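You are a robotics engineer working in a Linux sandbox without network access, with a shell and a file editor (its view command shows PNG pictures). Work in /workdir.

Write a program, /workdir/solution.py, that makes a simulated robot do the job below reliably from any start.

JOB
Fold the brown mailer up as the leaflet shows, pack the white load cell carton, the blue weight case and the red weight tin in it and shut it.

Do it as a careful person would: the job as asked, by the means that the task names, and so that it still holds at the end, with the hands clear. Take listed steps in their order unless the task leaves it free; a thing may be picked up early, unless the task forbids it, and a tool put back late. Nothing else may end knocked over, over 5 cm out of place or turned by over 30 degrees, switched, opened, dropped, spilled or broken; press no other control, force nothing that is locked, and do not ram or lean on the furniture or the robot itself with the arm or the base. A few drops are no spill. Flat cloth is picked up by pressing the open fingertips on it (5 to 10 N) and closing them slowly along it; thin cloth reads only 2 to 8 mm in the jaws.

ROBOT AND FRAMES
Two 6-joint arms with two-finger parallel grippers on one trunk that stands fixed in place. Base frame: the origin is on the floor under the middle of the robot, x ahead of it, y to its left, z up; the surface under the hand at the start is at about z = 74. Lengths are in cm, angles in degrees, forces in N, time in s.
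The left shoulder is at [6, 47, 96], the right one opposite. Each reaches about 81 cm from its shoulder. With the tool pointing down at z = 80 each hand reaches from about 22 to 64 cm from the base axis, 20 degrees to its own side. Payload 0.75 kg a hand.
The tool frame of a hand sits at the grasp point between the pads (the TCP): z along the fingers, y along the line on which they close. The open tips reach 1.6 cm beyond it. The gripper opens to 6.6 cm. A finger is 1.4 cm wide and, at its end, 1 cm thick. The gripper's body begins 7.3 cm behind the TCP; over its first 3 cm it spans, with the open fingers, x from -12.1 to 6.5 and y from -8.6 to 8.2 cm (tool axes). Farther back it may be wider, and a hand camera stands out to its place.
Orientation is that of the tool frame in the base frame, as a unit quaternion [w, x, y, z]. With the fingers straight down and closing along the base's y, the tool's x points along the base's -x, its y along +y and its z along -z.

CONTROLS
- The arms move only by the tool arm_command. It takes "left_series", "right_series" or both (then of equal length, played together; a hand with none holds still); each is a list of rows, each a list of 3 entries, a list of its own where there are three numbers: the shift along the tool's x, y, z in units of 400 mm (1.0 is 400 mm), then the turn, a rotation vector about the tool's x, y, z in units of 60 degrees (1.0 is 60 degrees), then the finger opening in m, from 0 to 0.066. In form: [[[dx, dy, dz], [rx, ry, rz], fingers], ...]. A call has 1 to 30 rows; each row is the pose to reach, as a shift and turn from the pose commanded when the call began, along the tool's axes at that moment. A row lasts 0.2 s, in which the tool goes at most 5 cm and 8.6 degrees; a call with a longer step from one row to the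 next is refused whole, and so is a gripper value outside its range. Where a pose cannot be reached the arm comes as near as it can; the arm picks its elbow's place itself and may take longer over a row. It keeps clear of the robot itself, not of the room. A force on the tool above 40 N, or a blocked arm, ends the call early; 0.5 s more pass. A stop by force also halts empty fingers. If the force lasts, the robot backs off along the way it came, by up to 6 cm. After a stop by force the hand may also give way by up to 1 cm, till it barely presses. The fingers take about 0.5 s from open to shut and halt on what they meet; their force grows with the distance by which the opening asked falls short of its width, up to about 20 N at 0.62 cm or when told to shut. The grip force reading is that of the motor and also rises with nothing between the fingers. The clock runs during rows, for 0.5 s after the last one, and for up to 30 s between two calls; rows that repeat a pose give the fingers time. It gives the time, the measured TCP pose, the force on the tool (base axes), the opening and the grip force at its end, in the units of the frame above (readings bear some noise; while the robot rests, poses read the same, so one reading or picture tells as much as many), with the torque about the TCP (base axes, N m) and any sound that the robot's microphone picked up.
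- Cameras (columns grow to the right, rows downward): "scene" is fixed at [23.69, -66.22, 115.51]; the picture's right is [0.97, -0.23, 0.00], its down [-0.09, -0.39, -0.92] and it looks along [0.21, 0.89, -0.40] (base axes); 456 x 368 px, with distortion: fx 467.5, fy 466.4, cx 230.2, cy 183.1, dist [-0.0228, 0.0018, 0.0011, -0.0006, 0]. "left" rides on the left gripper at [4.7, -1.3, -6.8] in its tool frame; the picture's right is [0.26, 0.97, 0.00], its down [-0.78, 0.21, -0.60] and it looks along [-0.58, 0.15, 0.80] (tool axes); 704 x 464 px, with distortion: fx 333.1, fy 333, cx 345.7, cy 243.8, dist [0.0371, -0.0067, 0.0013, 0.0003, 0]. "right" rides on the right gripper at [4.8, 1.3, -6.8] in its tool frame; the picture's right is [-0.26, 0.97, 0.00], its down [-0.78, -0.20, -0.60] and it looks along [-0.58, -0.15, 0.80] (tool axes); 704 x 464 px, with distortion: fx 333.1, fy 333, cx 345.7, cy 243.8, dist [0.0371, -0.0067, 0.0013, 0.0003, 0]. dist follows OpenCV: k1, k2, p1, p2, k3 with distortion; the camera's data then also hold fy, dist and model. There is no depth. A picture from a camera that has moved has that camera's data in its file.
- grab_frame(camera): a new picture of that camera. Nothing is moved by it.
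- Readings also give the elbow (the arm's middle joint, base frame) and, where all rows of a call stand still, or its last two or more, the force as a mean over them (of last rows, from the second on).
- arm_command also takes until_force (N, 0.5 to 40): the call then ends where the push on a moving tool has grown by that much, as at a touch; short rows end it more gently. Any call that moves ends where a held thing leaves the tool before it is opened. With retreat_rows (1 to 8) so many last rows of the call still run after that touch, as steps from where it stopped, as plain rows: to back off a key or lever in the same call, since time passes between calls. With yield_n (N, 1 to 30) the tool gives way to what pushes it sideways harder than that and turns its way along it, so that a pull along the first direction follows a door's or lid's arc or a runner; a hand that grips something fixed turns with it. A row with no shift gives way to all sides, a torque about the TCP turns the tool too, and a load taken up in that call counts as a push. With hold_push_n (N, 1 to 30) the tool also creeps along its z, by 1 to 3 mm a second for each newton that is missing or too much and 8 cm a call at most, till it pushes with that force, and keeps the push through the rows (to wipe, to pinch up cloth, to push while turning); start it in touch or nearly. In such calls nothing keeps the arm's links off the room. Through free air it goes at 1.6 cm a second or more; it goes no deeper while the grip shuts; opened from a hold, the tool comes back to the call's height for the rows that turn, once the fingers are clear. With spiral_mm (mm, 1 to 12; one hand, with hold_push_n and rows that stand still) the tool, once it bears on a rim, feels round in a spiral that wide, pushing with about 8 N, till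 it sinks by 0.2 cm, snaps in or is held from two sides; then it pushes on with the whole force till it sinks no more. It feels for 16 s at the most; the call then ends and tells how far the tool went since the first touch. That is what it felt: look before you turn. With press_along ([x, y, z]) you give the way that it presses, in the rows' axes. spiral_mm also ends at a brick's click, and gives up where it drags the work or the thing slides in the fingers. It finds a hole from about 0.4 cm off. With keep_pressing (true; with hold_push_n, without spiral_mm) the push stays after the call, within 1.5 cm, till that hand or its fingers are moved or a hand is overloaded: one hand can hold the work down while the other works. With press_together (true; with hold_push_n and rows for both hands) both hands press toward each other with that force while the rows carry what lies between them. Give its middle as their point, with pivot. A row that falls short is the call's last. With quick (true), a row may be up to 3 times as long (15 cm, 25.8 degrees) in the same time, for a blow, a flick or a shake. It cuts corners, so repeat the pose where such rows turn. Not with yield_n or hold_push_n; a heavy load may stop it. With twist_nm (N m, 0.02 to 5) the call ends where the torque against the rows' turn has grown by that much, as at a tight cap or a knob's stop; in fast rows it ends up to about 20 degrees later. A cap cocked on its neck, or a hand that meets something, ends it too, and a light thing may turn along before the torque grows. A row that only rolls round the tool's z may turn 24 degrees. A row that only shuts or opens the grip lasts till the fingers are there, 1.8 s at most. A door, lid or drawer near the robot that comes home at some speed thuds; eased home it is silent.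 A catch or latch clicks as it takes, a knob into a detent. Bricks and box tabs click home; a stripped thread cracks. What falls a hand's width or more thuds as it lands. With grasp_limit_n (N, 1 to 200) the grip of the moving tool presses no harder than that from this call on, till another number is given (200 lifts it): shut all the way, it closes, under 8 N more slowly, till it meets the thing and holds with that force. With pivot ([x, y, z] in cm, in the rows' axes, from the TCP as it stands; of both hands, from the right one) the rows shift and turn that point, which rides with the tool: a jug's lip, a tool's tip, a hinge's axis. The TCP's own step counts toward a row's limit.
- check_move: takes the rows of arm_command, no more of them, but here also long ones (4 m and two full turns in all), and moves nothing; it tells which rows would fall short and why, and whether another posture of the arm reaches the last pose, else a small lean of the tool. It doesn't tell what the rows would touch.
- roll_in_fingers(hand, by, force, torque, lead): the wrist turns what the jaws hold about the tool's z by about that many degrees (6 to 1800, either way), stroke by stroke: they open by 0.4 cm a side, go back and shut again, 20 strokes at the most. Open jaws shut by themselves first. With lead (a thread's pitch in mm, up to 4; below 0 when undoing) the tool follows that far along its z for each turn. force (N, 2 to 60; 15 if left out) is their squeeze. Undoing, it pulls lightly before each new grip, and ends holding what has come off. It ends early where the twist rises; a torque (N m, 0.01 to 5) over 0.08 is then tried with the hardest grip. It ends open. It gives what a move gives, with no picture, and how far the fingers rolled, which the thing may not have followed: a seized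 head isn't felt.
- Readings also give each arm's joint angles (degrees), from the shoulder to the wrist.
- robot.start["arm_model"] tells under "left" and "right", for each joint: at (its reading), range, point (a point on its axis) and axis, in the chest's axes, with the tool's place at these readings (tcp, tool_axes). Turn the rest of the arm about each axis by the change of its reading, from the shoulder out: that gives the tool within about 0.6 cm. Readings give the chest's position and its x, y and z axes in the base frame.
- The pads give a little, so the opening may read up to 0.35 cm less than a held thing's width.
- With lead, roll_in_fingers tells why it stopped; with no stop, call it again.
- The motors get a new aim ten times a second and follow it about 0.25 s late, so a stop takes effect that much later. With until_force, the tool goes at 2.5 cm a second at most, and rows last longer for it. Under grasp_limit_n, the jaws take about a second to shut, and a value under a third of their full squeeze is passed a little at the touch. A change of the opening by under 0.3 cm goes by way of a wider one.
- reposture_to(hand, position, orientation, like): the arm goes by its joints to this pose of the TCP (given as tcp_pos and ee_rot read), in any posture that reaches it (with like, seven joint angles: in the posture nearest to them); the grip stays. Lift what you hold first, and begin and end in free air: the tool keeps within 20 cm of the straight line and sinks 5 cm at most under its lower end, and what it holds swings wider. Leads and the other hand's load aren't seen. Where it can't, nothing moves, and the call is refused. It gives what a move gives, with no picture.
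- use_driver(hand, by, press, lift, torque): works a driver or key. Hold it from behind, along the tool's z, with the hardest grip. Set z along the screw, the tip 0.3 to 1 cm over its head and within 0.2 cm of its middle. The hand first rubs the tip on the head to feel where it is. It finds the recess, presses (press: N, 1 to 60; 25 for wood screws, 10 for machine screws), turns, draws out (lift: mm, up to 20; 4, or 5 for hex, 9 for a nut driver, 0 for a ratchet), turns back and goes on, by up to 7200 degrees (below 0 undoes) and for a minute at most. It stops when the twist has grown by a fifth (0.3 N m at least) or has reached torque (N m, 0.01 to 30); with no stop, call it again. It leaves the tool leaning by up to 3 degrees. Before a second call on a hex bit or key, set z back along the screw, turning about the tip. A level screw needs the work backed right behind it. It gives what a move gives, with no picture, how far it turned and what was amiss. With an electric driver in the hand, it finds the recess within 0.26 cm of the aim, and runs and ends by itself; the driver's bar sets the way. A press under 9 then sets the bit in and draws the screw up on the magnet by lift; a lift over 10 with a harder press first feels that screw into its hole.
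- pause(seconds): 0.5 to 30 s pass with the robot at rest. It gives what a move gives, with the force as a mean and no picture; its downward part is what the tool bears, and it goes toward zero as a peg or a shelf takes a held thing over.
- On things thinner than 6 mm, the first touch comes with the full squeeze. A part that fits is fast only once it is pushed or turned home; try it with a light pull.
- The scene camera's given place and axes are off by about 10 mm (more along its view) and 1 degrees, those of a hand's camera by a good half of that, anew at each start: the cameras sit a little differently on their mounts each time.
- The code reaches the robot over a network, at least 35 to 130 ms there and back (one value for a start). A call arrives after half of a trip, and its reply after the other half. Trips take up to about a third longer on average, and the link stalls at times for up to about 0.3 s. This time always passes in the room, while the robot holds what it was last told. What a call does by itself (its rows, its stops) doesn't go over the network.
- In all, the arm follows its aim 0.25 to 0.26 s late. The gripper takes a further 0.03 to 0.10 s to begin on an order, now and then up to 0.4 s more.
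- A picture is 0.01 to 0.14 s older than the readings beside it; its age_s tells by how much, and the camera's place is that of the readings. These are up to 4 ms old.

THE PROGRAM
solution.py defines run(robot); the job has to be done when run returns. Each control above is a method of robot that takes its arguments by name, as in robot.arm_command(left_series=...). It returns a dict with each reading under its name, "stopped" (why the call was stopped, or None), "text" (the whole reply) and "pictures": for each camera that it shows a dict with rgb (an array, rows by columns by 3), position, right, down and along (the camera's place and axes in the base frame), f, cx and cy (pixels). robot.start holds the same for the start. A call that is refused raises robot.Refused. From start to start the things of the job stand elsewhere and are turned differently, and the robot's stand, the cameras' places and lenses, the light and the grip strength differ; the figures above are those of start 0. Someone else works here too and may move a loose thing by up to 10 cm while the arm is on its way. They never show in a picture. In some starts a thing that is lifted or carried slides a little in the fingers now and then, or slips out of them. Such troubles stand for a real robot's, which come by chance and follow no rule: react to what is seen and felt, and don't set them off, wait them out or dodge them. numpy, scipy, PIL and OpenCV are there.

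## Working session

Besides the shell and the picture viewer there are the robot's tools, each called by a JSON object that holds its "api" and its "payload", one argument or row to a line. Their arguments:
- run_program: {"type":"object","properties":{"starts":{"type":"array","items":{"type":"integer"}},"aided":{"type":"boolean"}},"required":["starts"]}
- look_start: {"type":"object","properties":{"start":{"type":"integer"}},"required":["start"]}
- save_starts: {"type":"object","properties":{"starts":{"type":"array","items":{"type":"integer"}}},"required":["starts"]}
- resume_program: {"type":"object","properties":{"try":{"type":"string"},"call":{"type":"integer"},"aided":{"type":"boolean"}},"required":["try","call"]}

Start 0 reads:
time_s: 0.0
left_tcp_pos: [31.71, 15.55, 102.08]
left_ee_rot: [-0.005, 0.002, 1.0, 0.006]
left_force: [-0.1, 0.1, 0.6]
left_ft_torque: [-0.03, -0.03, 0.0]
left_gripper_width: 6.59
left_gripper_force: 0.0
left_joint angles: [50.7, 9.9, 0.0, 84.8, 0.1, 86.3, 50.5]
left_elbow: [12.92, 38.49, 124.38]
right_tcp_pos: [33.87, -9.66, 100.88]
right_ee_rot: [-0.005, -0.002, 1.0, -0.006]
right_force: [0.7, 0.6, 0.0]
right_ft_torque: [0.01, 0.0, 0.01]
right_gripper_width: 6.61
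right_gripper_force: 0.3
right_joint angles: [53.2, 22.4, 0.0, 68.7, 0.1, 89.8, 53.0]
right_elbow: [16.01, -33.43, 121.59]
chest position: [-0.01, -0.01, 96.02]
chest axes: [[1.0, 0.0, 0.0], [0.0, 1.0, 0.0], [0.0, 0.0, 1.0]]
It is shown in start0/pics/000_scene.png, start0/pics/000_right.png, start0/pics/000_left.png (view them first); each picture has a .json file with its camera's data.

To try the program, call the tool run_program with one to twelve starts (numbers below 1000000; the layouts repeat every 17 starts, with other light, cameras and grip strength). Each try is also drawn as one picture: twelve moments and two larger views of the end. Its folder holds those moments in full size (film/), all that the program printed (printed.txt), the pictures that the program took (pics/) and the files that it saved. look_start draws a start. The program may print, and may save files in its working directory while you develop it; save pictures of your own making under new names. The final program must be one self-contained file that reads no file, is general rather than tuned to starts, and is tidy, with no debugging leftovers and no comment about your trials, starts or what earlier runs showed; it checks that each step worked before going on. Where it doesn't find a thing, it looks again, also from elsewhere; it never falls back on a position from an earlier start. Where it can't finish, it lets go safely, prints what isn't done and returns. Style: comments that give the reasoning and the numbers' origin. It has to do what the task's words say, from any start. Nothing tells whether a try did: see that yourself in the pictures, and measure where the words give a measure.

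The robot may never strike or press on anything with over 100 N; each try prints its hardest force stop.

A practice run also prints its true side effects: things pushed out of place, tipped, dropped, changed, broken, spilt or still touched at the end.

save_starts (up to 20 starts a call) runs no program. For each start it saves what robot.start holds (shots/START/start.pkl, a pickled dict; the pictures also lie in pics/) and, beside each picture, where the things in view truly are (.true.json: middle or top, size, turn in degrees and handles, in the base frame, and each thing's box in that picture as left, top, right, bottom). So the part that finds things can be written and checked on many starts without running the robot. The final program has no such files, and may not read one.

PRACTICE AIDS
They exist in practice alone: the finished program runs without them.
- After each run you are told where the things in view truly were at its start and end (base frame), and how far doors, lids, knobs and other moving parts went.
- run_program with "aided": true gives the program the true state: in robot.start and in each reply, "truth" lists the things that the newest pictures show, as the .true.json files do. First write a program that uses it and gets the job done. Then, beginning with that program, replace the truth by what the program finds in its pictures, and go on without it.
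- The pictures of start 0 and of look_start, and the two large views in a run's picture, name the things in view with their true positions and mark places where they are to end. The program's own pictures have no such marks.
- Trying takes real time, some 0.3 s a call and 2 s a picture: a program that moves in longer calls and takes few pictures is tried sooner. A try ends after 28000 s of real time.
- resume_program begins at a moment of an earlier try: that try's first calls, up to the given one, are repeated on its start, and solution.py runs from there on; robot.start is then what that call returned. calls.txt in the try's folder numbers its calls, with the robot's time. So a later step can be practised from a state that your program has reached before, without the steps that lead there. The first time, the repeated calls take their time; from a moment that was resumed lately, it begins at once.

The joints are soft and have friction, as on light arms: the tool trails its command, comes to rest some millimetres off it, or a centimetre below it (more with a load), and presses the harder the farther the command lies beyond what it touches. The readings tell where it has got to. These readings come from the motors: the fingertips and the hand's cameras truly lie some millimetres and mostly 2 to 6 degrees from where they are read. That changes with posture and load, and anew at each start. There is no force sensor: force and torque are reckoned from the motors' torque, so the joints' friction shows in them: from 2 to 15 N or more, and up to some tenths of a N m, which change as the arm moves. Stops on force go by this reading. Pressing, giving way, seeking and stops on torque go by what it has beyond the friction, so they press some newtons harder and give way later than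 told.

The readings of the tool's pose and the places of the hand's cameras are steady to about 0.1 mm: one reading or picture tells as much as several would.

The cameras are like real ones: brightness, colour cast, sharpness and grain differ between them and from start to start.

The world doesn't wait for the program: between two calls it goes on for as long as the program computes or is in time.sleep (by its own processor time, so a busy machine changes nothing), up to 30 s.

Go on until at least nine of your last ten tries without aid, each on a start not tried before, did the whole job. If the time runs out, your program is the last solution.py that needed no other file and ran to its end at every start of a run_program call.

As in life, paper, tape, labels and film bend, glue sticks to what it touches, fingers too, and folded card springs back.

```bash
cd /workdir; ls -laR . | head -60; cat start0/pics/*.json; nproc; free -g; python3 -c "import sys, numpy, scipy, cv2; print(sys.version, numpy.__version__, scipy.__version__, cv2.__version__)"
```

```text
.:
total 16
drwxr-xr-x  4 agent agent 4096 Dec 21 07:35 .
drwxr-xr-x 22 root  root  4096 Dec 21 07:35 ..
drwxr-xr-x  2 agent agent 4096 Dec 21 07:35 pics
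drwxr-xr-x  3 agent agent 4096 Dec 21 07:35 start0

./pics:
total 8
drwxr-xr-x 2 agent agent 4096 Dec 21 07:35 .
drwxr-xr-x 4 agent agent 4096 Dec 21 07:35 ..

./start0:
total 12
drwxr-xr-x 3 agent agent 4096 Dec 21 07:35 .
drwxr-xr-x 4 agent agent 4096 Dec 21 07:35 ..
drwxr-xr-x 2 agent agent 4096 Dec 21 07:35 pics

./start0/pics:
total 1076
drwxr-xr-x 2 agent agent   4096 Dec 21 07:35 .
drwxr-xr-x 3 agent agent   4096 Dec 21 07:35 ..
-rw-r--r-- 1 agent agent    271 Jan  1  1970 000_left.json
-rw-r--r-- 1 agent agent 421301 Jan  1  1970 000_left.png
-rw-r--r-- 1 agent agent    275 Jan  1  1970 000_right.json
-rw-r--r-- 1 agent agent 410017 Jan  1  1970 000_right.png
-rw-r--r-- 1 agent agent    274 Jan  1  1970 000_scene.json
-rw-r--r-- 1 agent agent 243131 Jan  1  1970 000_scene.png
{"position": [27.1, 14.17, 108.94], "right": [-0.2535, 0.9673, 0.0148], "down": [0.7832, 0.1963, 0.59], "along": [0.5678, 0.1611, -0.8073], "f": 333.1, "cx": 345.7, "cy": 243.8, "fy": 333.0, "dist": [0.0371, -0.0067, 0.0013, 0.0003, 0], "model": "radial", "age_s": 0.118}{"position": [29.18, -8.29, 107.66], "right": [0.251, 0.9679, -0.0143], "down": [0.7832, -0.1944, 0.5907], "along": [0.5689, -0.1595, -0.8067], "f": 333.1, "cx": 345.7, "cy": 243.8, "fy": 333.0, "dist": [0.0371, -0.0067, 0.0013, 0.0003, 0], "model": "radial", "age_s": 0.112}{"position": [23.69, -66.22, 115.51], "right": [0.9741, -0.2262, 0.0], "down": [-0.09, -0.3875, -0.9175], "along": [0.2075, 0.8937, -0.3978], "f": 467.5, "cx": 230.2, "cy": 183.1, "fy": 466.4, "dist": [-0.0228, 0.0018, 0.0011, -0.0006, 0], "model": "radial", "age_s": 0.113}2
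               total        used        free      shared  buff/cache   available
Mem:               3           0           3           0           0           3
Swap:              0           0           0
3.13.15 (main, Aug  5 2026, 12:25:43) [GCC 15.3.0] 2.3.5 1.16.1 4.12.0
```

View /workdir/start0/pics/000_scene.png

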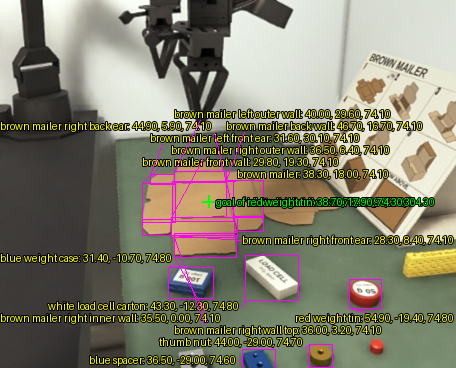

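View /workdir/start0/pics/000_right.png

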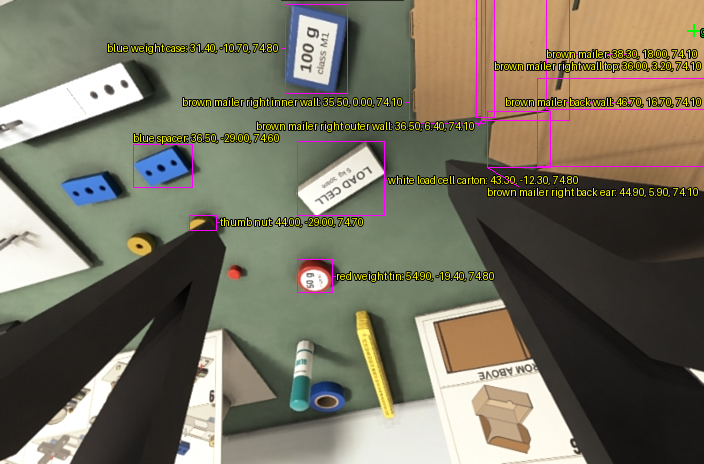

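View /workdir/start0/pics/000_left.png

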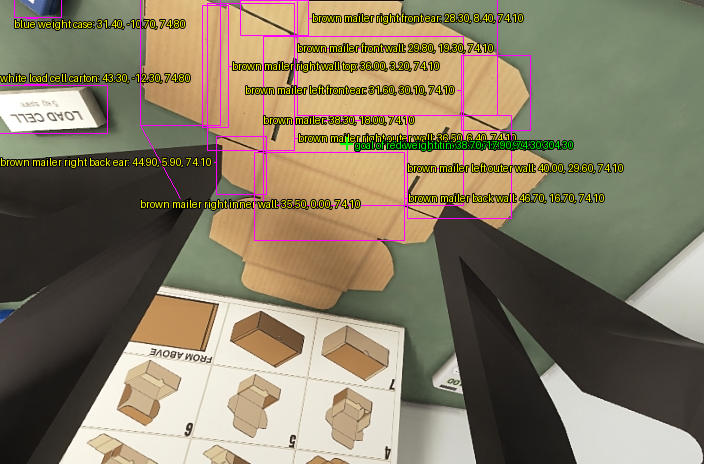

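{"api": "save_starts", "payload": {
  "starts": [0,1,2,3,4,5,6,7,8,9,10,11,12,13,14,15,16]
}}

```text
shots/0: start.pkl, pics/000_scene.true.json, pics/000_right.true.json, pics/000_left.true.json
shots/1: start.pkl, pics/000_scene.true.json, pics/000_right.true.json, pics/000_left.true.json
shots/2: start.pkl, pics/000_scene.true.json, pics/000_right.true.json, pics/000_left.true.json
shots/3: start.pkl, pics/000_scene.true.json, pics/000_right.true.json, pics/000_left.true.json
shots/4: start.pkl, pics/000_scene.true.json, pics/000_right.true.json, pics/000_left.true.json
shots/5: start.pkl, pics/000_scene.true.json, pics/000_right.true.json, pics/000_left.true.json
shots/6: start.pkl, pics/000_scene.true.json, pics/000_right.true.json, pics/000_left.true.json
shots/7: start.pkl, pics/000_scene.true.json, pics/000_right.true.json, pics/000_left.true.json
shots/8: start.pkl, pics/000_scene.true.json, pics/000_right.true.json, pics/000_left.true.json
shots/9: start.pkl, pics/000_scene.true.json, pics/000_right.true.json, pics/000_left.true.json
shots/10: start.pkl, pics/000_scene.true.json, pics/000_right.true.json, pics/000_left.true.json
shots/11: start.pkl, pics/000_scene.true.json, pics/000_right.true.json, pics/000_left.true.json
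shots/12: start.pkl, pics/000_scene.true.json, pics/000_right.true.json, pics/000_left.true.json
shots/13: start.pkl, pics/000_scene.true.json, pics/000_right.true.json, pics/000_left.true.json
shots/14: start.pkl, pics/000_scene.true.json, pics/000_right.true.json, pics/000_left.true.json
shots/15: start.pkl, pics/000_scene.true.json, pics/000_right.true.json, pics/000_left.true.json
shots/16: start.pkl, pics/000_scene.true.json, pics/000_right.true.json, pics/000_left.true.json
```

```bash
cd /workdir; ls -R shots/0; python3 -c "
import pickle, json
s=pickle.load(open('shots/0/start.pkl','rb'))
for k,v in s.items():
    if k=='pictures':
        for c,p in v.items(): print(c,{kk:(vv if kk!='rgb' else vv.shape) for kk,vv in p.items()})
    else: print(k,v)
"; for c in scene right left; do echo $c; python3 -c "
import json
d=json.load(open('shots/0/pics/000_$c.true.json'))
for t in (d if isinstance(d,list) else d.items()): print(t)
"; done
```

```text
shots/0:
pics
start.pkl

shots/0/pics:
000_left.json
000_left.png
000_left.true.json
000_right.json
000_right.png
000_right.true.json
000_scene.json
000_scene.png
000_scene.true.json
stopped None
text time_s: 0.0
left_tcp_pos: [31.71, 15.55, 102.08]
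left_ee_rot: [-0.005, 0.002, 1.0, 0.006]
left_force: [-0.1, 0.1, 0.6]
left_ft_torque: [-0.03, -0.03, 0.0]
left_gripper_width: 6.59
left_gripper_force: 0.0
left_joint angles: [50.7, 9.9, 0.0, 84.8, 0.1, 86.3, 50.5]
left_elbow: [12.92, 38.49, 124.38]
right_tcp_pos: [33.87, -9.66, 100.88]
right_ee_rot: [-0.005, -0.002, 1.0, -0.006]
right_force: [0.7, 0.6, 0.0]
right_ft_torque: [0.01, 0.0, 0.01]
right_gripper_width: 6.61
right_gripper_force: 0.3
right_joint angles: [53.2, 22.4, 0.0, 68.7, 0.1, 89.8, 53.0]
right_elbow: [16.01, -33.43, 121.59]
chest position: [-0.01, -0.01, 96.02]
chest axes: [[1.0, 0.0, 0.0], [0.0, 1.0, 0.0], [0.0, 0.0, 1.0]]
time_s 0.0
left_tcp_pos [31.71, 15.55, 102.08]
left_ee_rot [-0.005, 0.002, 1.0, 0.006]
left_force [-0.1, 0.1, 0.6]
left_ft_torque [-0.03, -0.03, 0.0]
left_gripper_width 6.59
left_gripper_force 0.0
left_joint angles [50.7, 9.9, 0.0, 84.8, 0.1, 86.3, 50.5]
left_elbow [12.92, 38.49, 124.38]
right_tcp_pos [33.87, -9.66, 100.88]
right_ee_rot [-0.005, -0.002, 1.0, -0.006]
right_force [0.7, 0.6, 0.0]
right_ft_torque [0.01, 0.0, 0.01]
right_gripper_width 6.61
right_gripper_force 0.3
right_joint angles [53.2, 22.4, 0.0, 68.7, 0.1, 89.8, 53.0]
right_elbow [16.01, -33.43, 121.59]
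chest position [-0.01, -0.01, 96.02]
chest axes [[1.0, 0.0, 0.0], [0.0, 1.0, 0.0], [0.0, 0.0, 1.0]]
scene {'position': array([ 23.69, -66.22, 115.51]), 'right': array([ 0.9741, -0.2262,  0.    ]), 'down': array([-0.09  , -0.3875, -0.9175]), 'along': array([ 0.2075,  0.8937, -0.3978]), 'f': 467.5, 'cx': 230.2, 'cy': 183.1, 'fy': 466.4, 'dist': array([-0.0228,  0.0018,  0.0011, -0.0006,  0.    ]), 'model': 'radial', 'age_s': 0.113, 'rgb': (368, 456, 3)}
right {'position': array([ 29.18,  -8.29, 107.66]), 'right': array([ 0.251 ,  0.9679, -0.0143]), 'down': array([ 0.7832, -0.1944,  0.5907]), 'along': array([ 0.5689, -0.1595, -0.8067]), 'f': 333.1, 'cx': 345.7, 'cy': 243.8, 'fy': 333.0, 'dist': array([ 0.0371, -0.0067,  0.0013,  0.0003,  0.    ]), 'model': 'radial', 'age_s': 0.112, 'rgb': (464, 704, 3)}
left {'position': array([ 27.1 ,  14.17, 108.94]), 'right': array([-0.2535,  0.9673,  0.0148]), 'down': array([0.7832, 0.1963, 0.59  ]), 'along': array([ 0.5678,  0.1611, -0.8073]), 'f': 333.1, 'cx': 345.7, 'cy': 243.8, 'fy': 333.0, 'dist': array([ 0.0371, -0.0067,  0.0013,  0.0003,  0.    ]), 'model': 'radial', 'age_s': 0.118, 'rgb': (464, 704, 3)}
arm_model {'left': {'at': [50.7, 9.94, 0.0, 84.75, 0.12, 86.25, 50.45], 'range': [[-175.0, 175.0], [-104.0, 70.0], [0.0, 0.0], [2.0, 178.0], [-175.0, 175.0], [-105.0, 126.0], [-175.0, 175.0]], 'point': [[6.0, 47.0, -4.8], [6.0, 47.0, 0.0], [6.0, 47.0, 0.0], [12.99, 38.45, 28.52], [25.62, 23.03, 26.89], [31.93, 15.32, 26.07], [31.81, 15.44, 15.59]], 'axis': [[0.0, 0.0, -1.0], [0.7739, 0.6333, 0.0], [0.0, 0.0, 0.0], [0.7739, 0.6333, 0.0], [-0.6312, 0.7713, 0.0818], [0.7738, 0.6335, -0.002], [0.0121, -0.0115, 0.9999]], 'slides': [False, False, False, False, False, False, False], 'tcp': [31.7, 15.54, 6.1], 'tool_axes': [[-0.9999, 0.0034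, 0.0113], [0.0035, 0.9999, 0.0115], [-0.0113, 0.0115, -0.9999]]}, 'right': {'at': [53.23, 22.44, 0.0, 68.7, 0.07, 89.83, 52.97], 'range': [[-175.0, 175.0], [-104.0, 70.0], [0.0, 0.0], [2.0, 178.0], [-175.0, 175.0], [-105.0, 126.0], [-175.0, 175.0]], 'point': [[6.0, -47.0, -4.81], [6.0, -47.0, 0.0], [6.0, -47.0, 0.0], [16.15, -33.42, 25.46], [28.12, -17.4, 25.06], [34.1, -9.39, 24.86], [33.99, -9.52, 14.39]], 'axis': [[0.0, 0.0, 1.0], [-0.8011, 0.5986, 0.0], [0.0, 0.0, 0.0], [-0.8011, 0.5986, 0.0], [0.5985, 0.8009, -0.0198], [-0.801, 0.5986, 0.0012], [-0.011, -0.0127, -0.9999]], 'slides': [False, False, False, False, False, False, False], 'tcp': [33.89, -9.65, 4.89], 'tool_axes': [[-0.9999, -0.0038, 0.0103], [-0.0039, 0.9999, -0.0127], [-0.0102, -0.0127, -0.9999]]}}
scene
('time_s', 0.0)
('things', [{'name': 'brown mailer', 'centre': [38.3, 18.0, 74.1], 'size': [17.6, 11.3, 0.3], 'yaw': -99.0, 'tilt': 0, 'foot_top_z': [74.0, 74.3], 'box': [172, 181, 233, 221]}, {'name': 'white load cell carton', 'centre': [43.3, -12.3, 74.8], 'size': [8.8, 3.4, 1.7], 'yaw': -72.0, 'tilt': 0, 'foot_top_z': [74.0, 75.7], 'box': [245, 255, 298, 300]}, {'name': 'brown mailer inside', 'top': [38.7, 17.9, 74.3], 'size': [13.2, 8.6], 'yaw': -99.0}, {'name': 'blue weight case', 'centre': [31.4, -10.7, 74.8], 'size': [5.6, 4.4, 1.7], 'yaw': 151.0, 'tilt': 0, 'foot_top_z': [74.0, 75.7], 'box': [168, 267, 213, 298]}, {'name': 'red weight tin', 'centre': [54.9, -19.4, 74.8], 'size': [4.4, 4.4, 1.7], 'yaw': 167.0, 'tilt': 0, 'foot_top_z': [74.0, 75.7], 'box': [349, 279, 381, 308]}, {'name': 'brown mailer front wall', 'centre': [29.8, 19.3, 74.1], 'moves': 'turns', 'axis': [0.15, 0.99, 0.0], 'pivot': [32.7, 18.8, 74.1], 'now': 0.0, 'shut_open': [90.0, 0.0], 'box': [142, 183, 175, 222]}, {'name': 'brown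 mailer right inner wall', 'centre': [35.5, 0.0, 74.1], 'handles': [[35.2, -2.0, 74.1]], 'moves': 'turns', 'axis': [-0.99, 0.15, 0.0], 'pivot': [35.9, 2.9, 74.1], 'now': 0.0, 'shut_open': [90.0, 0.0], 'box': [174, 235, 236, 257]}, {'name': 'brown mailer right front ear', 'centre': [28.3, 8.4, 74.1], 'handles': [[28.4, 6.4, 74.1]], 'moves': 'turns', 'axis': [-0.99, 0.15, 0.0], 'pivot': [28.5, 10.9, 74.1], 'now': -0.0, 'shut_open': [90.0, 0.0], 'box': [142, 219, 171, 235]}, {'name': 'brown mailer right outer wall', 'centre': [36.5, 6.4, 74.1], 'moves': 'turns', 'axis': [-0.99, 0.15, 0.0], 'pivot': [36.9, 9.3, 74.1], 'now': -0.0, 'shut_open': [90.0, 0.0], 'box': [171, 217, 237, 237]}, {'name': 'brown mailer right wall top', 'centre': [36.0, 3.2, 74.1], 'moves': 'turns', 'axis': [-0.99, 0.15, 0.0], 'pivot': [36.1, 3.5, 74.1], 'now': 0.0, 'shut_open': [90.0, 0.0], 'box': [174, 233, 234, 237]}, {'name': 'brown mailer left front ear', 'centre': [31.6, 30.1, 74.1], 'handles': [[32.3, 32.0, 74.1]], 'moves': 'turns', 'axis': [0.99, -0.15, 0.0], 'pivot': [31.0, 27.7, 74.1], 'now': -0.0, 'shut_open': [90.0, 0.0], 'box': [150, 174, 174, 184]}, {'name': 'brown mailer back wall', 'centre': [46.7, 16.7, 74.1], 'moves': 'turns', 'axis': [-0.15, -0.99, 0.0], 'pivot': [43.8, 17.1, 74.1], 'now': -0.0, 'shut_open': [90.0, 0.0], 'box': [226, 180, 263, 217]}, {'name': 'brown mailer right back ear', 'centre': [44.9, 5.9, 74.1], 'handles': [[44.2, 4.0, 74.1]], 'moves': 'turns', 'axis': [-0.99, 0.15, 0.0], 'pivot': [45.5, 8.3, 74.1], 'now': 0.0, 'shut_open': [90.0, 0.0], 'box': [234, 216, 263, 231]}, {'name': 'brown mailer left outer wall', 'centre': [40.0, 29.6, 74.1], 'moves': 'turns', 'axis': [0.99, -0.15, 0.0], 'pivot': [39.6, 26.7, 74.1], 'now': -0.0, 'shut_open': [90.0, 0.0], 'box': [174, 171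, 226, 182]}, {'name': 'blue spacer', 'centre': [36.5, -29.0, 74.6], 'size': [4.6, 2.6, 1.2], 'yaw': -86.0, 'tilt': 0, 'foot_top_z': [74.0, 75.2], 'box': [242, 349, 275, 372]}, {'name': 'thumb nut', 'centre': [44.0, -29.0, 74.7], 'size': [2.6, 2.6, 1.4], 'yaw': 0.0, 'tilt': 0, 'foot_top_z': [74.0, 75.4], 'box': [309, 344, 332, 367]}])
right
('time_s', 0.0)
('things', [{'name': 'brown mailer', 'centre': [38.3, 18.0, 74.1], 'size': [17.6, 11.3, 0.3], 'yaw': -99.0, 'tilt': 0, 'foot_top_z': [74.0, 74.3], 'box': [546, -6, 729, 109]}, {'name': 'white load cell carton', 'centre': [43.3, -12.3, 74.8], 'size': [8.8, 3.4, 1.7], 'yaw': -72.0, 'tilt': 0, 'foot_top_z': [74.0, 75.7], 'box': [297, 141, 384, 215]}, {'name': 'brown mailer inside', 'top': [38.7, 17.9, 74.3], 'size': [13.2, 8.6], 'yaw': -99.0}, {'name': 'blue weight case', 'centre': [31.4, -10.7, 74.8], 'size': [5.6, 4.4, 1.7], 'yaw': 151.0, 'tilt': 0, 'foot_top_z': [74.0, 75.7], 'box': [285, 4, 347, 93]}, {'name': 'red weight tin', 'centre': [54.9, -19.4, 74.8], 'size': [4.4, 4.4, 1.7], 'yaw': 167.0, 'tilt': 0, 'foot_top_z': [74.0, 75.7], 'box': [297, 259, 332, 292]}, {'name': 'brown mailer front wall', 'centre': [29.8, 19.3, 74.1], 'moves': 'turns', 'axis': [0.15, 0.99, 0.0], 'pivot': [32.7, 18.8, 74.1], 'now': 0.0, 'shut_open': [90.0, 0.0]}, {'name': 'brown mailer right inner wall', 'centre': [35.5, 0.0, 74.1], 'handles': [[35.2, -2.0, 74.1]], 'moves': 'turns', 'axis': [-0.99, 0.15, 0.0], 'pivot': [35.9, 2.9, 74.1], 'now': 0.0, 'shut_open': [90.0, 0.0], 'box': [409, -1, 485, 123]}, {'name': 'brown mailer right front ear', 'centre': [28.3, 8.4, 74.1], 'handles': [[28.4, 6.4, 74.1]], 'moves': 'turns', 'axis': [-0.99, 0.15, 0.0], 'pivot': [28.5, 10.9, 74.1], 'now': -0.0, 'shut_open': [90.0, 0.0]}, {'name': 'brown mailer right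 outer wall', 'centre': [36.5, 6.4, 74.1], 'moves': 'turns', 'axis': [-0.99, 0.15, 0.0], 'pivot': [36.9, 9.3, 74.1], 'now': -0.0, 'shut_open': [90.0, 0.0], 'box': [481, -2, 569, 120]}, {'name': 'brown mailer right wall top', 'centre': [36.0, 3.2, 74.1], 'moves': 'turns', 'axis': [-0.99, 0.15, 0.0], 'pivot': [36.1, 3.5, 74.1], 'now': 0.0, 'shut_open': [90.0, 0.0], 'box': [476, -1, 494, 117]}, {'name': 'brown mailer left front ear', 'centre': [31.6, 30.1, 74.1], 'handles': [[32.3, 32.0, 74.1]], 'moves': 'turns', 'axis': [0.99, -0.15, 0.0], 'pivot': [31.0, 27.7, 74.1], 'now': -0.0, 'shut_open': [90.0, 0.0]}, {'name': 'brown mailer back wall', 'centre': [46.7, 16.7, 74.1], 'moves': 'turns', 'axis': [-0.15, -0.99, 0.0], 'pivot': [43.8, 17.1, 74.1], 'now': -0.0, 'shut_open': [90.0, 0.0], 'box': [537, 78, 727, 166]}, {'name': 'brown mailer right back ear', 'centre': [44.9, 5.9, 74.1], 'handles': [[44.2, 4.0, 74.1]], 'moves': 'turns', 'axis': [-0.99, 0.15, 0.0], 'pivot': [45.5, 8.3, 74.1], 'now': 0.0, 'shut_open': [90.0, 0.0], 'box': [487, 111, 550, 167]}, {'name': 'brown mailer left outer wall', 'centre': [40.0, 29.6, 74.1], 'moves': 'turns', 'axis': [0.99, -0.15, 0.0], 'pivot': [39.6, 26.7, 74.1], 'now': -0.0, 'shut_open': [90.0, 0.0]}, {'name': 'blue spacer', 'centre': [36.5, -29.0, 74.6], 'size': [4.6, 2.6, 1.2], 'yaw': -86.0, 'tilt': 0, 'foot_top_z': [74.0, 75.2], 'box': [133, 144, 192, 187]}, {'name': 'thumb nut', 'centre': [44.0, -29.0, 74.7], 'size': [2.6, 2.6, 1.4], 'yaw': 0.0, 'tilt': 0, 'foot_top_z': [74.0, 75.4], 'box': [189, 215, 216, 230]}])
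left
('time_s', 0.0)
('things', [{'name': 'brown mailer', 'centre': [38.3, 18.0, 74.1], 'size': [17.6, 11.3, 0.3], 'yaw': -99.0, 'tilt': 0, 'foot_top_z': [74.0, 74.3], 'box': [263, 36, 463, 205]}, {'name': 'white load cell carton', 'centre': [43.3, -12.3, 74.8], 'size': [8.8, 3.4, 1.7], 'yaw': -72.0, 'tilt': 0, 'foot_top_z': [74.0, 75.7], 'box': [-13, 85, 107, 133]}, {'name': 'brown mailer inside', 'top': [38.7, 17.9, 74.3], 'size': [13.2, 8.6], 'yaw': -99.0}, {'name': 'blue weight case', 'centre': [31.4, -10.7, 74.8], 'size': [5.6, 4.4, 1.7], 'yaw': 151.0, 'tilt': 0, 'foot_top_z': [74.0, 75.7], 'box': [14, -5, 61, 17]}, {'name': 'red weight tin', 'centre': [54.9, -19.4, 74.8], 'size': [4.4, 4.4, 1.7], 'yaw': 167.0, 'tilt': 0, 'foot_top_z': [74.0, 75.7]}, {'name': 'brown mailer front wall', 'centre': [29.8, 19.3, 74.1], 'moves': 'turns', 'axis': [0.15, 0.99, 0.0], 'pivot': [32.7, 18.8, 74.1], 'now': 0.0, 'shut_open': [90.0, 0.0], 'box': [297, -1, 497, 115]}, {'name': 'brown mailer right inner wall', 'centre': [35.5, 0.0, 74.1], 'handles': [[35.2, -2.0, 74.1]], 'moves': 'turns', 'axis': [-0.99, 0.15, 0.0], 'pivot': [35.9, 2.9, 74.1], 'now': 0.0, 'shut_open': [90.0, 0.0], 'box': [140, -2, 220, 125]}, {'name': 'brown mailer right front ear', 'centre': [28.3, 8.4, 74.1], 'handles': [[28.4, 6.4, 74.1]], 'moves': 'turns', 'axis': [-0.99, 0.15, 0.0], 'pivot': [28.5, 10.9, 74.1], 'now': -0.0, 'shut_open': [90.0, 0.0], 'box': [240, 0, 308, 35]}, {'name': 'brown mailer right outer wall', 'centre': [36.5, 6.4, 74.1], 'moves': 'turns', 'axis': [-0.99, 0.15, 0.0], 'pivot': [36.9, 9.3, 74.1], 'now': -0.0, 'shut_open': [90.0, 0.0], 'box': [207, 3, 294, 150]}, {'name': 'brown mailer right wall top', 'centre': [36.0, 3.2, 74.1], 'moves': 'turns', 'axis': [-0.99, 0.15, 0.0], 'pivot': [36.1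, 3.5, 74.1], 'now': 0.0, 'shut_open': [90.0, 0.0], 'box': [202, 5, 228, 127]}, {'name': 'brown mailer left front ear', 'centre': [31.6, 30.1, 74.1], 'handles': [[32.3, 32.0, 74.1]], 'moves': 'turns', 'axis': [0.99, -0.15, 0.0], 'pivot': [31.0, 27.7, 74.1], 'now': -0.0, 'shut_open': [90.0, 0.0], 'box': [461, 55, 530, 130]}, {'name': 'brown mailer back wall', 'centre': [46.7, 16.7, 74.1], 'moves': 'turns', 'axis': [-0.15, -0.99, 0.0], 'pivot': [43.8, 17.1, 74.1], 'now': -0.0, 'shut_open': [90.0, 0.0], 'box': [254, 152, 404, 240]}, {'name': 'brown mailer right back ear', 'centre': [44.9, 5.9, 74.1], 'handles': [[44.2, 4.0, 74.1]], 'moves': 'turns', 'axis': [-0.99, 0.15, 0.0], 'pivot': [45.5, 8.3, 74.1], 'now': 0.0, 'shut_open': [90.0, 0.0], 'box': [216, 136, 266, 194]}, {'name': 'brown mailer left outer wall', 'centre': [40.0, 29.6, 74.1], 'moves': 'turns', 'axis': [0.99, -0.15, 0.0], 'pivot': [39.6, 26.7, 74.1], 'now': -0.0, 'shut_open': [90.0, 0.0], 'box': [407, 115, 511, 218]}, {'name': 'blue spacer', 'centre': [36.5, -29.0, 74.6], 'size': [4.6, 2.6, 1.2], 'yaw': -86.0, 'tilt': 0, 'foot_top_z': [74.0, 75.2]}, {'name': 'thumb nut', 'centre': [44.0, -29.0, 74.7], 'size': [2.6, 2.6, 1.4], 'yaw': 0.0, 'tilt': 0, 'foot_top_z': [74.0, 75.4]}])
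```

```bash
cd /workdir; python3 -c "
import json,glob
for s in range(17):
    d={}
    for c in ['scene','left','right']:
        for t in json.load(open(f'shots/{s}/pics/000_{c}.true.json'))['things']: d[t['name']]=t
    m=d['brown mailer']
    print(s,m['centre'],m['size'],m['yaw'],'|',*[(d[n]['centre'][:2],d[n]['size'],d[n]['yaw']) if n in d else None for n in ['white load cell carton','blue weight case','red weight tin']])
    print('    ',[n for n in d if not n.startswith('brown mailer') and n not in['white load cell carton','blue weight case','red weight tin']], len(d))
"
python3 -c "
import cv2,numpy as np
ims=[cv2.imread(f'/workdir/shots/{s}/pics/000_scene.png') for s in range(12)]
cv2.imwrite('/workdir/pics/m.png',np.vstack([np.hstack(ims[i*4:i*4+4]) for i in range(3)]))
"
```

```text
0 [38.3, 18.0, 74.1] [17.6, 11.3, 0.3] -99.0 | ([43.3, -12.3], [8.8, 3.4, 1.7], -72.0) ([31.4, -10.7], [5.6, 4.4, 1.7], 151.0) ([54.9, -19.4], [4.4, 4.4, 1.7], 167.0)
     ['blue spacer', 'thumb nut'] 16
1 [32.2, 25.6, 74.1] [17.6, 11.3, 0.3] -75.0 | ([30.0, -4.3], [8.8, 3.4, 1.7], -142.0) ([40.8, -5.8], [5.6, 4.4, 1.7], 138.0) ([45.9, 5.7], [4.4, 4.4, 1.7], 113.0)
     [] 16
2 [35.5, 30.7, 74.1] [17.6, 11.3, 0.3] -105.0 | ([57.3, 8.0], [8.8, 3.4, 1.7], -110.0) ([28.6, -8.8], [5.6, 4.4, 1.7], 27.0) ([43.5, -1.4], [4.4, 4.4, 1.7], -45.0)
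     ['blue spacer', 'thumb nut', 'bar load cell', 'overload stop'] 15
3 [48.9, 13.7, 74.1] [17.6, 11.3, 0.3] 34.0 | ([55.8, -3.9], [8.8, 3.4, 1.7], -131.0) ([42.9, -12.8], [5.6, 4.4, 1.7], -116.0) ([50.7, -19.6], [4.4, 4.4, 1.7], 115.0)
     ['blue spacer', 'bar load cell', 'thumb nut', 'overload stop'] 14
4 [34.8, 8.3, 74.1] [17.6, 11.3, 0.3] -77.0 | ([52.6, -9.3], [8.8, 3.4, 1.7], 161.0) ([61.7, -8.8], [5.6, 4.4, 1.7], 97.0) ([54.4, -17.0], [4.4, 4.4, 1.7], -71.0)
     ['blue spacer', 'thumb nut'] 16
5 [38.0, 24.2, 74.1] [17.6, 11.3, 0.3] -110.0 | ([47.0, -15.4], [8.8, 3.4, 1.7], 141.0) ([48.2, -4.0], [5.6, 4.4, 1.7], 142.0) ([59.6, -2.2], [4.4, 4.4, 1.7], -97.0)
     ['pan carrier', 'balance base', 'round pan'] 16
6 [41.3, 27.8, 74.1] [17.6, 11.3, 0.3] -99.0 | ([38.4, -5.5], [8.8, 3.4, 1.7], -169.0) ([56.5, -18.6], [5.6, 4.4, 1.7], -163.0) ([47.7, -8.2], [4.4, 4.4, 1.7], 42.0)
     ['blue spacer', 'bar load cell', 'thumb nut'] 16
7 [35.1, 13.4, 74.1] [17.6, 11.3, 0.3] -73.0 | ([52.7, -11.6], [8.8, 3.4, 1.7], -56.0) ([42.5, -13.5], [5.6, 4.4, 1.7], -100.0) ([32.3, -15.6], [4.4, 4.4, 1.7], 47.0)
     ['blue spacer', 'thumb nut'] 16
8 [36.3, 14.8, 74.1] [17.6, 11.3, 0.3] -90.0 | ([52.0, -7.1], [8.8, 3.4, 1.7], 78.0) ([37.6, -11.0], [5.6, 4.4, 1.7], -64.0) ([53.2, -17.3], [4.4, 4.4, 1.7], -48.0)
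     [] 16
9 [38.0, 18.9, 74.1] [17.6, 11.3, 0.3] -76.0 | ([56.6, -9.0], [8.8, 3.4, 1.7], -165.0) ([31.1, -8.8], [5.6, 4.4, 1.7], 108.0) ([48.3, -20.7], [4.4, 4.4, 1.7], -133.0)
     ['blue spacer', 'thumb nut'] 16
10 [39.3, 18.3, 74.1] [17.6, 11.3, 0.3] -147.0 | ([56.7, -13.1], [8.8, 3.4, 1.7], -17.0) ([43.9, -14.2], [5.6, 4.4, 1.7], -169.0) ([35.3, -10.7], [4.4, 4.4, 1.7], -28.0)
     ['blue spacer'] 16
11 [33.1, 29.1, 74.1] [17.6, 11.3, 0.3] -66.0 | ([32.6, 1.2], [8.8, 3.4, 1.7], 22.0) ([56.2, 10.6], [5.6, 4.4, 1.7], -21.0) ([43.2, -10.6], [4.4, 4.4, 1.7], 70.0)
     ['blue spacer', 'bar load cell', 'thumb nut'] 16
12 [35.0, 32.6, 74.1] [17.6, 11.3, 0.3] -122.0 | ([47.3, -9.5], [8.8, 3.4, 1.7], 36.0) ([28.9, -9.1], [5.6, 4.4, 1.7], 147.0) ([37.0, 0.9], [4.4, 4.4, 1.7], -141.0)
     ['blue spacer'] 16
13 [32.3, 15.8, 74.1] [17.6, 11.3, 0.3] -80.0 | ([53.3, -16.2], [8.8, 3.4, 1.7], -30.0) ([35.6, -15.3], [5.6, 4.4, 1.7], 76.0) ([42.3, -7.5], [4.4, 4.4, 1.7], 23.0)
     ['blue spacer', 'thumb nut', 'bar load cell'] 16
14 [30.6, 17.7, 74.1] [17.6, 11.3, 0.3] -86.0 | ([55.1, -3.9], [8.8, 3.4, 1.7], -58.0) ([28.2, -13.3], [5.6, 4.4, 1.7], 74.0) ([47.9, -16.9], [4.4, 4.4, 1.7], -40.0)
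     ['blue spacer', 'thumb nut', 'bar load cell'] 15
15 [33.2, 19.7, 74.1] [17.6, 11.3, 0.3] -59.0 | ([45.0, -20.4], [8.8, 3.4, 1.7], -95.0) ([35.8, -12.8], [5.6, 4.4, 1.7], -155.0) ([28.2, -15.9], [4.4, 4.4, 1.7], 178.0)
     ['blue spacer', 'thumb nut', 'bar load cell', 'overload stop'] 16
16 [37.3, 21.1, 74.1] [17.6, 11.3, 0.3] -69.0 | ([58.6, -10.7], [8.8, 3.4, 1.7], 112.0) ([34.4, -8.9], [5.6, 4.4, 1.7], -28.0) ([42.5, -17.6], [4.4, 4.4, 1.7], -76.0)
     [] 16
```

View /workdir/pics/m.png

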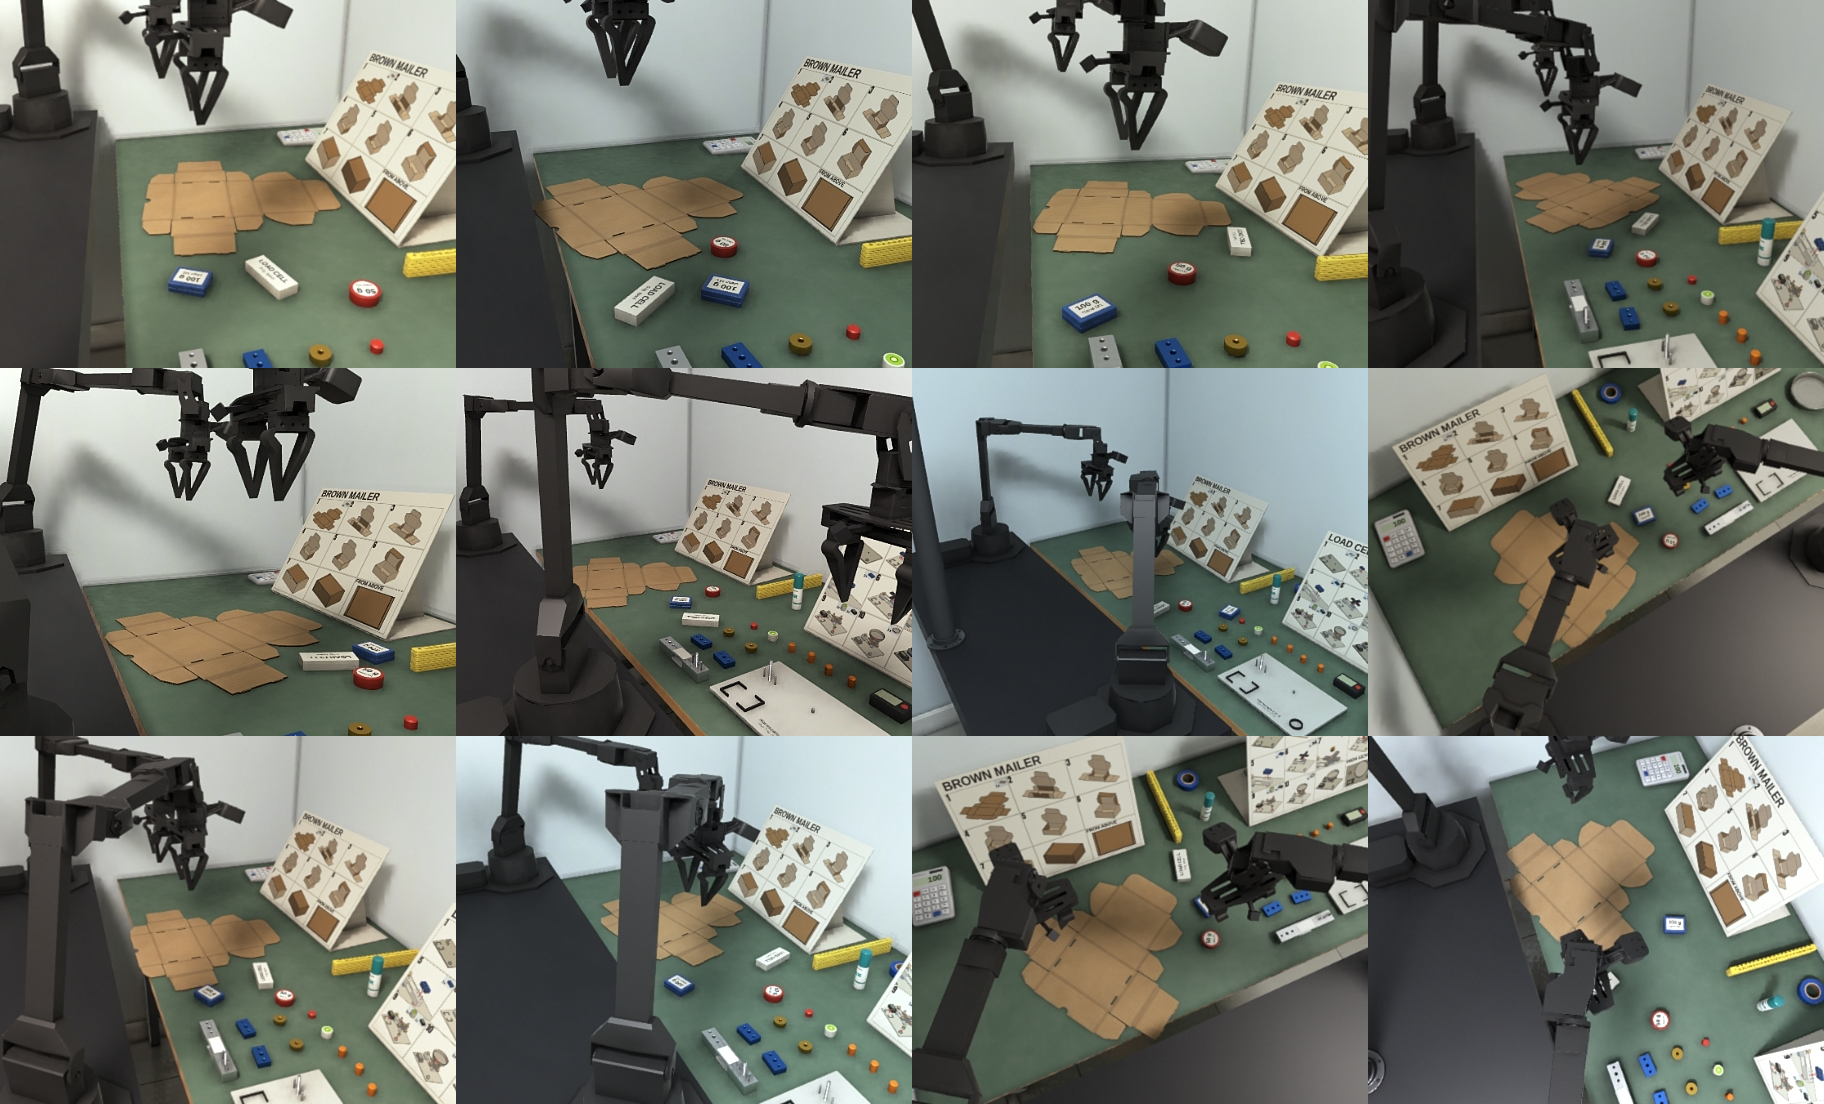

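```bash
cd /workdir; mkdir -p dev; cat > dev/base.py <<'EOF'
import numpy as np, cv2, math
from scipy.spatial.transform import Rotation as Rot

def quat_to_R(q):
    return Rot.from_quat([q[1], q[2], q[3], q[0]]).as_matrix()
def R_to_quat(R):
    x,y,z,w = Rot.from_matrix(R).as_quat()
    return [float(w),float(x),float(y),float(z)]
DOWN = np.diag([-1.,1,-1])
def rz(d): return Rot.from_euler('z',d,degrees=True).as_matrix()
def ry(d): return Rot.from_euler('y',d,degrees=True).as_matrix()
def rx(d): return Rot.from_euler('x',d,degrees=True).as_matrix()
class Bot:
    def __init__(s, robot):
        s.r=robot; s.last=robot.start
        s.cmd={h:(np.array(s.last[h+'_tcp_pos'],float),quat_to_R(s.last[h+'_ee_rot'])) for h in('left','right')}
        s.grip={h:s.last[h+'_gripper_width'] for h in('left','right')}
    def move(s,h,p,R,g=None,step=3.0,**kw):
        p=np.array(p,float)
        p0,R0=s.cmd[h]
        if g is not None: s.grip[h]=g
        rv=Rot.from_matrix(R0.T@R).as_rotvec()
        n=max(1,int(math.ceil(max(np.linalg.norm(p-p0)/step,np.degrees(np.linalg.norm(rv))/8))))
        poses=[(p0+(p-p0)*k/n,R0@Rot.from_rotvec(rv*k/n).as_matrix()) for k in range(1,n+1)]
        for i in range(0,n,20):
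            p0,R0=s.cmd[h]
            rows=[[list(map(float,R0.T@(q-p0)/40)),list(map(float,np.degrees(Rot.from_matrix(R0.T@Q).as_rotvec())/60)),min(0.066,s.grip[h]/100)] for q,Q in poses[i:i+20]]
            s.last=s.r.arm_command(**{h+'_series':rows},**kw)
            s.cmd[h]=poses[i:i+20][-1]
        return s.last
EOF
cat dev/base.py > solution.py; cat >> solution.py <<'EOF'
import pickle, json
def run(robot):
    b=Bot(robot)
    print(robot.start.keys())
    for t in robot.start['truth'] if isinstance(robot.start['truth'],list) else robot.start['truth'].items(): print(t)
    r=b.move('right',[30,-25,105],DOWN)
    print(r['text']); print(r.keys(), r['pictures'].keys())
    r=b.move('left',[45,20,100],ry(-35)@DOWN)
    print(r['text'])
    robot.grab_frame(camera='left')
    r=b.move('left',[52,22,96],ry(-25)@DOWN)
    print(r['text'])
    r=robot.grab_frame(camera='left')
    print(r.keys(), r['text'])
    r=b.move('left',[35,18,105],ry(35)@DOWN)
    print(r['text'])
    r=robot.grab_frame(camera='left')
    for t in r['truth']: print(t)
    r=b.move('left',[35,18,92],ry(35)@DOWN)
    r=robot.grab_frame(camera='left')
    r=b.move('left',[48,16,92],ry(35)@DOWN)
    r=robot.grab_frame(camera='left')
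    r=b.move('left',[48,16,92],ry(35)@DOWN,g=0)
    r=b.move('left',[48,16,92],ry(35)@DOWN,g=0)
    r=robot.grab_frame(camera='left')
    print(r['text'])
EOF
```

```text
(no output)
```

{"api": "run_program", "payload": {
  "starts": [0],
  "aided": true
}}

```text
start 0: the program ran to its end; ended at 13 s after 14 calls; force stops 0; side effects: none; picture: runs/002_start0/film.png
truly, at the start (base frame, cm): brown mailer middle [38.3, 18.0, 74.1], turned -99.0 degrees; white load cell carton middle [43.3, -12.3, 74.8], turned -72.0 degrees; brown mailer inside top [38.7, 17.9, 74.3], turned -99.0 degrees; blue weight case middle [31.4, -10.7, 74.8], turned 151.0 degrees; red weight tin middle [54.9, -19.4, 74.8], turned 167.0 degrees; brown mailer front wall middle [29.8, 19.3, 74.1], turned to 0.0 degrees (shut 90.0, open 0.0); brown mailer right inner wall middle [35.5, 0.0, 74.1], turned to 0.0 degrees (shut 90.0, open 0.0); brown mailer right front ear middle [28.3, 8.4, 74.1], turned to -0.0 degrees (shut 90.0, open 0.0); brown mailer right outer wall middle [36.5, 6.4, 74.1], turned to -0.0 degrees (shut 90.0, open 0.0); brown mailer right wall top middle [36.0, 3.2, 74.1], turned to 0.0 degrees (shut 90.0, open 0.0); brown mailer left front ear middle [31.6, 30.1, 74.1], turned to -0.0 degrees (shut 90.0, open 0.0); brown mailer back wall middle [46.7, 16.7, 74.1], turned to -0.0 degrees (shut 90.0, open 0.0); brown mailer right back ear middle [44.9, 5.9, 74.1], turned to 0.0 degrees (shut 90.0, open 0.0); brown mailer left outer wall middle [40.0, 29.6, 74.1], turned to -0.0 degrees (shut 90.0, open 0.0); blue spacer middle [36.5, -29.0, 74.6], turned -86.0 degrees; thumb nut middle [44.0, -29.0, 74.7], turned 0.0 degrees
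truly, at the end (base frame, cm): brown mailer middle [38.3, 18.0, 74.1], turned -99.0 degrees; white load cell carton middle [43.3, -12.3, 74.8], turned -72.0 degrees; brown mailer inside top [38.7, 17.9, 74.3], turned -99.0 degrees; blue weight case middle [31.4, -10.7, 74.8], turned 151.0 degrees; red weight tin middle [54.9, -19.4, 74.8], turned 167.0 degrees; brown mailer back wall middle [46.7, 16.7, 74.1], turned to -0.0 degrees (shut 90.0, open 0.0); brown mailer lid middle [55.0, 15.4, 74.1], turned to -0.0 degrees (shut 90.0, open 0.0); brown mailer right back ear middle [44.9, 5.9, 74.1], turned to 0.0 degrees (shut 90.0, open 0.0); brown mailer left back ear middle [48.2, 27.6, 74.1], turned to 0.0 degrees (shut 90.0, open 0.0); brown mailer right outer wall middle [36.5, 6.4, 74.1], turned to -0.0 degrees (shut 90.0, open 0.0); brown mailer right lid wing middle [53.6, 5.7, 74.1], turned to 0.0 degrees (shut 90.0, open 0.0); brown mailer left outer wall middle [40.0, 29.6, 74.1], turned to -0.0 degrees (shut 90.0, open 0.0); brown mailer left lid wing middle [56.6, 25.1, 74.1], turned to 0.0 degrees (shut 90.0, open 0.0); brown mailer front wall middle [29.8, 19.3, 74.1], turned to 0.0 degrees (shut 90.0, open 0.0); brown mailer right wall top middle [36.0, 3.2, 74.1], turned to 0.0 degrees (shut 90.0, open 0.0); brown mailer left wall top middle [40.5, 32.8, 74.1], turned to 0.0 degrees (shut 90.0, open 0.0)
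truly, parts that move: brown mailer front wall turns from 90 (shut) to 0 (open) degrees: 0 at the start, 0 to 0 on the way, 0 at the end; brown mailer right inner wall turns from 90 (shut) to 0 (open) degrees: 0 at the start, 0 to 0 on the way, 0 at the end; brown mailer right front ear turns from 90 (shut) to 0 (open) degrees: -0 at the start, -0 to -0 on the way, -0 at the end; brown mailer right outer wall turns from 90 (shut) to 0 (open) degrees: -0 at the start, -0 to -0 on the way, -0 at the end; brown mailer right wall top turns from 90 (shut) to 0 (open) degrees: 0 at the start, 0 to 0 on the way, 0 at the end; brown mailer left front ear turns from 90 (shut) to 0 (open) degrees: -0 at the start, -0 to -0 on the way, -0 at the end; brown mailer back wall turns from 90 (shut) to 0 (open) degrees: -0 at the start, -0 to -0 on the way, -0 at the end; brown mailer right back ear turns from 90 (shut) to 0 (open) degrees: 0 at the start, 0 to 0 on the way, 0 at the end
'centre': [38.3, 18.0, 74.1], 'size': [17.6, 11.3, 0.3], 'yaw': -99.0, 'tilt': 0, 'foot_top_z': [74.0, 74.3]}
{'name': 'white load cell carton', 'centre': [43.3, -12.3, 74.8], 'size': [8.8, 3.4, 1.7], 'yaw': -72.0, 'tilt': 0, 'foot_top_z': [74.0, 75.7]}
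{'name': 'brown mailer inside', 'top': [38.7, 17.9, 74.3], 'size': [13.2, 8.6], 'yaw': -99.0}
{'name': 'blue weight case', 'centre': [31.4, -10.7, 74.8], 'size': [5.6, 4.4, 1.7], 'yaw': 151.0, 'tilt': 0, 'foot_top_z': [74.0, 75.7]}
{'name': 'red weight tin', 'centre': [54.9, -19.4, 74.8], 'size': [4.4, 4.4, 1.7], 'yaw': 167.0, 'tilt': 0, 'foot_top_z': [74.0, 75.7]}
{'name': 'brown mailer front wall', 'centre': [29.8, 19.3, 74.1], 'moves': 'turns', 'axis': [0.15, 0.99, 0.0], 'pivot': [32.7, 18.8, 74.1], 'now': 0.0, 'shut_open': [90.0, 0.0]}
{'name': 'bar load cell', 'centre': [29.0, -33.5, 76.5], 'size': [15.2, 2.8, 5.1], 'yaw': -90.0, 'tilt': 0, 'foot_top_z': [74.0, 79.1]}
{'name': 'blue spacer', 'centre': [36.5, -29.0, 74.6], 'size': [4.6, 2.6, 1.2], 'yaw': -86.0, 'tilt': 0, 'foot_top_z': [74.0, 75.2]}
{'name': 'brown mailer right front ear', 'centre': [28.3, 8.4, 74.1], 'handles': [[28.4, 6.4, 74.1]], 'moves': 'turns', 'axis': [-0.99, 0.15, 0.0], 'pivot': [28.5, 10.9, 74.1], 'now': -0.0, 'shut_open': [90.0, 0.0]}
{'name': 'brown mailer right outer wall', 'centre': [36.5, 6.4, 74.1], 'moves': 'turns', 'axis': [-0.99, 0.15, 0.0], 'pivot': [36.9, 9.3, 74.1], 'now': -0.0, 'shut_open': [90.0, 0.0]}
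{'name': 'brown mailer back wall', 'centre': [46.7, 16.7, 74.1], 'moves': 'turns', 'axis': [-0.15, -0.99, 0.0], 'pivot': [43.8, 17.1, 74.1], 'now': -0.0, 'shut_open': [90.0, 0.0]}
{'name': 'brown mailer left front ear', 'centre': [31.6, 30.1, 74.1], 'handles': [[32.3, 32.0, 74.1]], 'moves': 'turns', 'axis': [0.99, -0.15, 0.0], 'pivot': [31.0, 27.7, 74.1], 'now': -0.0, 'shut_open': [90.0, 0.0]}
{'name': 'brown mailer left outer wall', 'centre': [40.0, 29.6, 74.1], 'moves': 'turns', 'axis': [0.99, -0.15, 0.0], 'pivot': [39.6, 26.7, 74.1], 'now': -0.0, 'shut_open': [90.0, 0.0]}
{'name': 'thumb nut', 'centre': [44.0, -29.0, 74.7], 'size': [2.6, 2.6, 1.4], 'yaw': 0.0, 'tilt': 0, 'foot_top_z': [74.0, 75.4]}
{'name': 'blue spacer', 'centre': [36.5, -37.5, 74.6], 'size': [4.6, 2.6, 1.2], 'yaw': -95.0, 'tilt': 0, 'foot_top_z': [74.0, 75.2]}
{'name': 'brown mailer right wall top', 'centre': [36.0, 3.2, 74.1], 'moves': 'turns', 'axis': [-0.99, 0.15, 0.0], 'pivot': [36.1, 3.5, 74.1], 'now': 0.0, 'shut_open': [90.0, 0.0]}
taken
```

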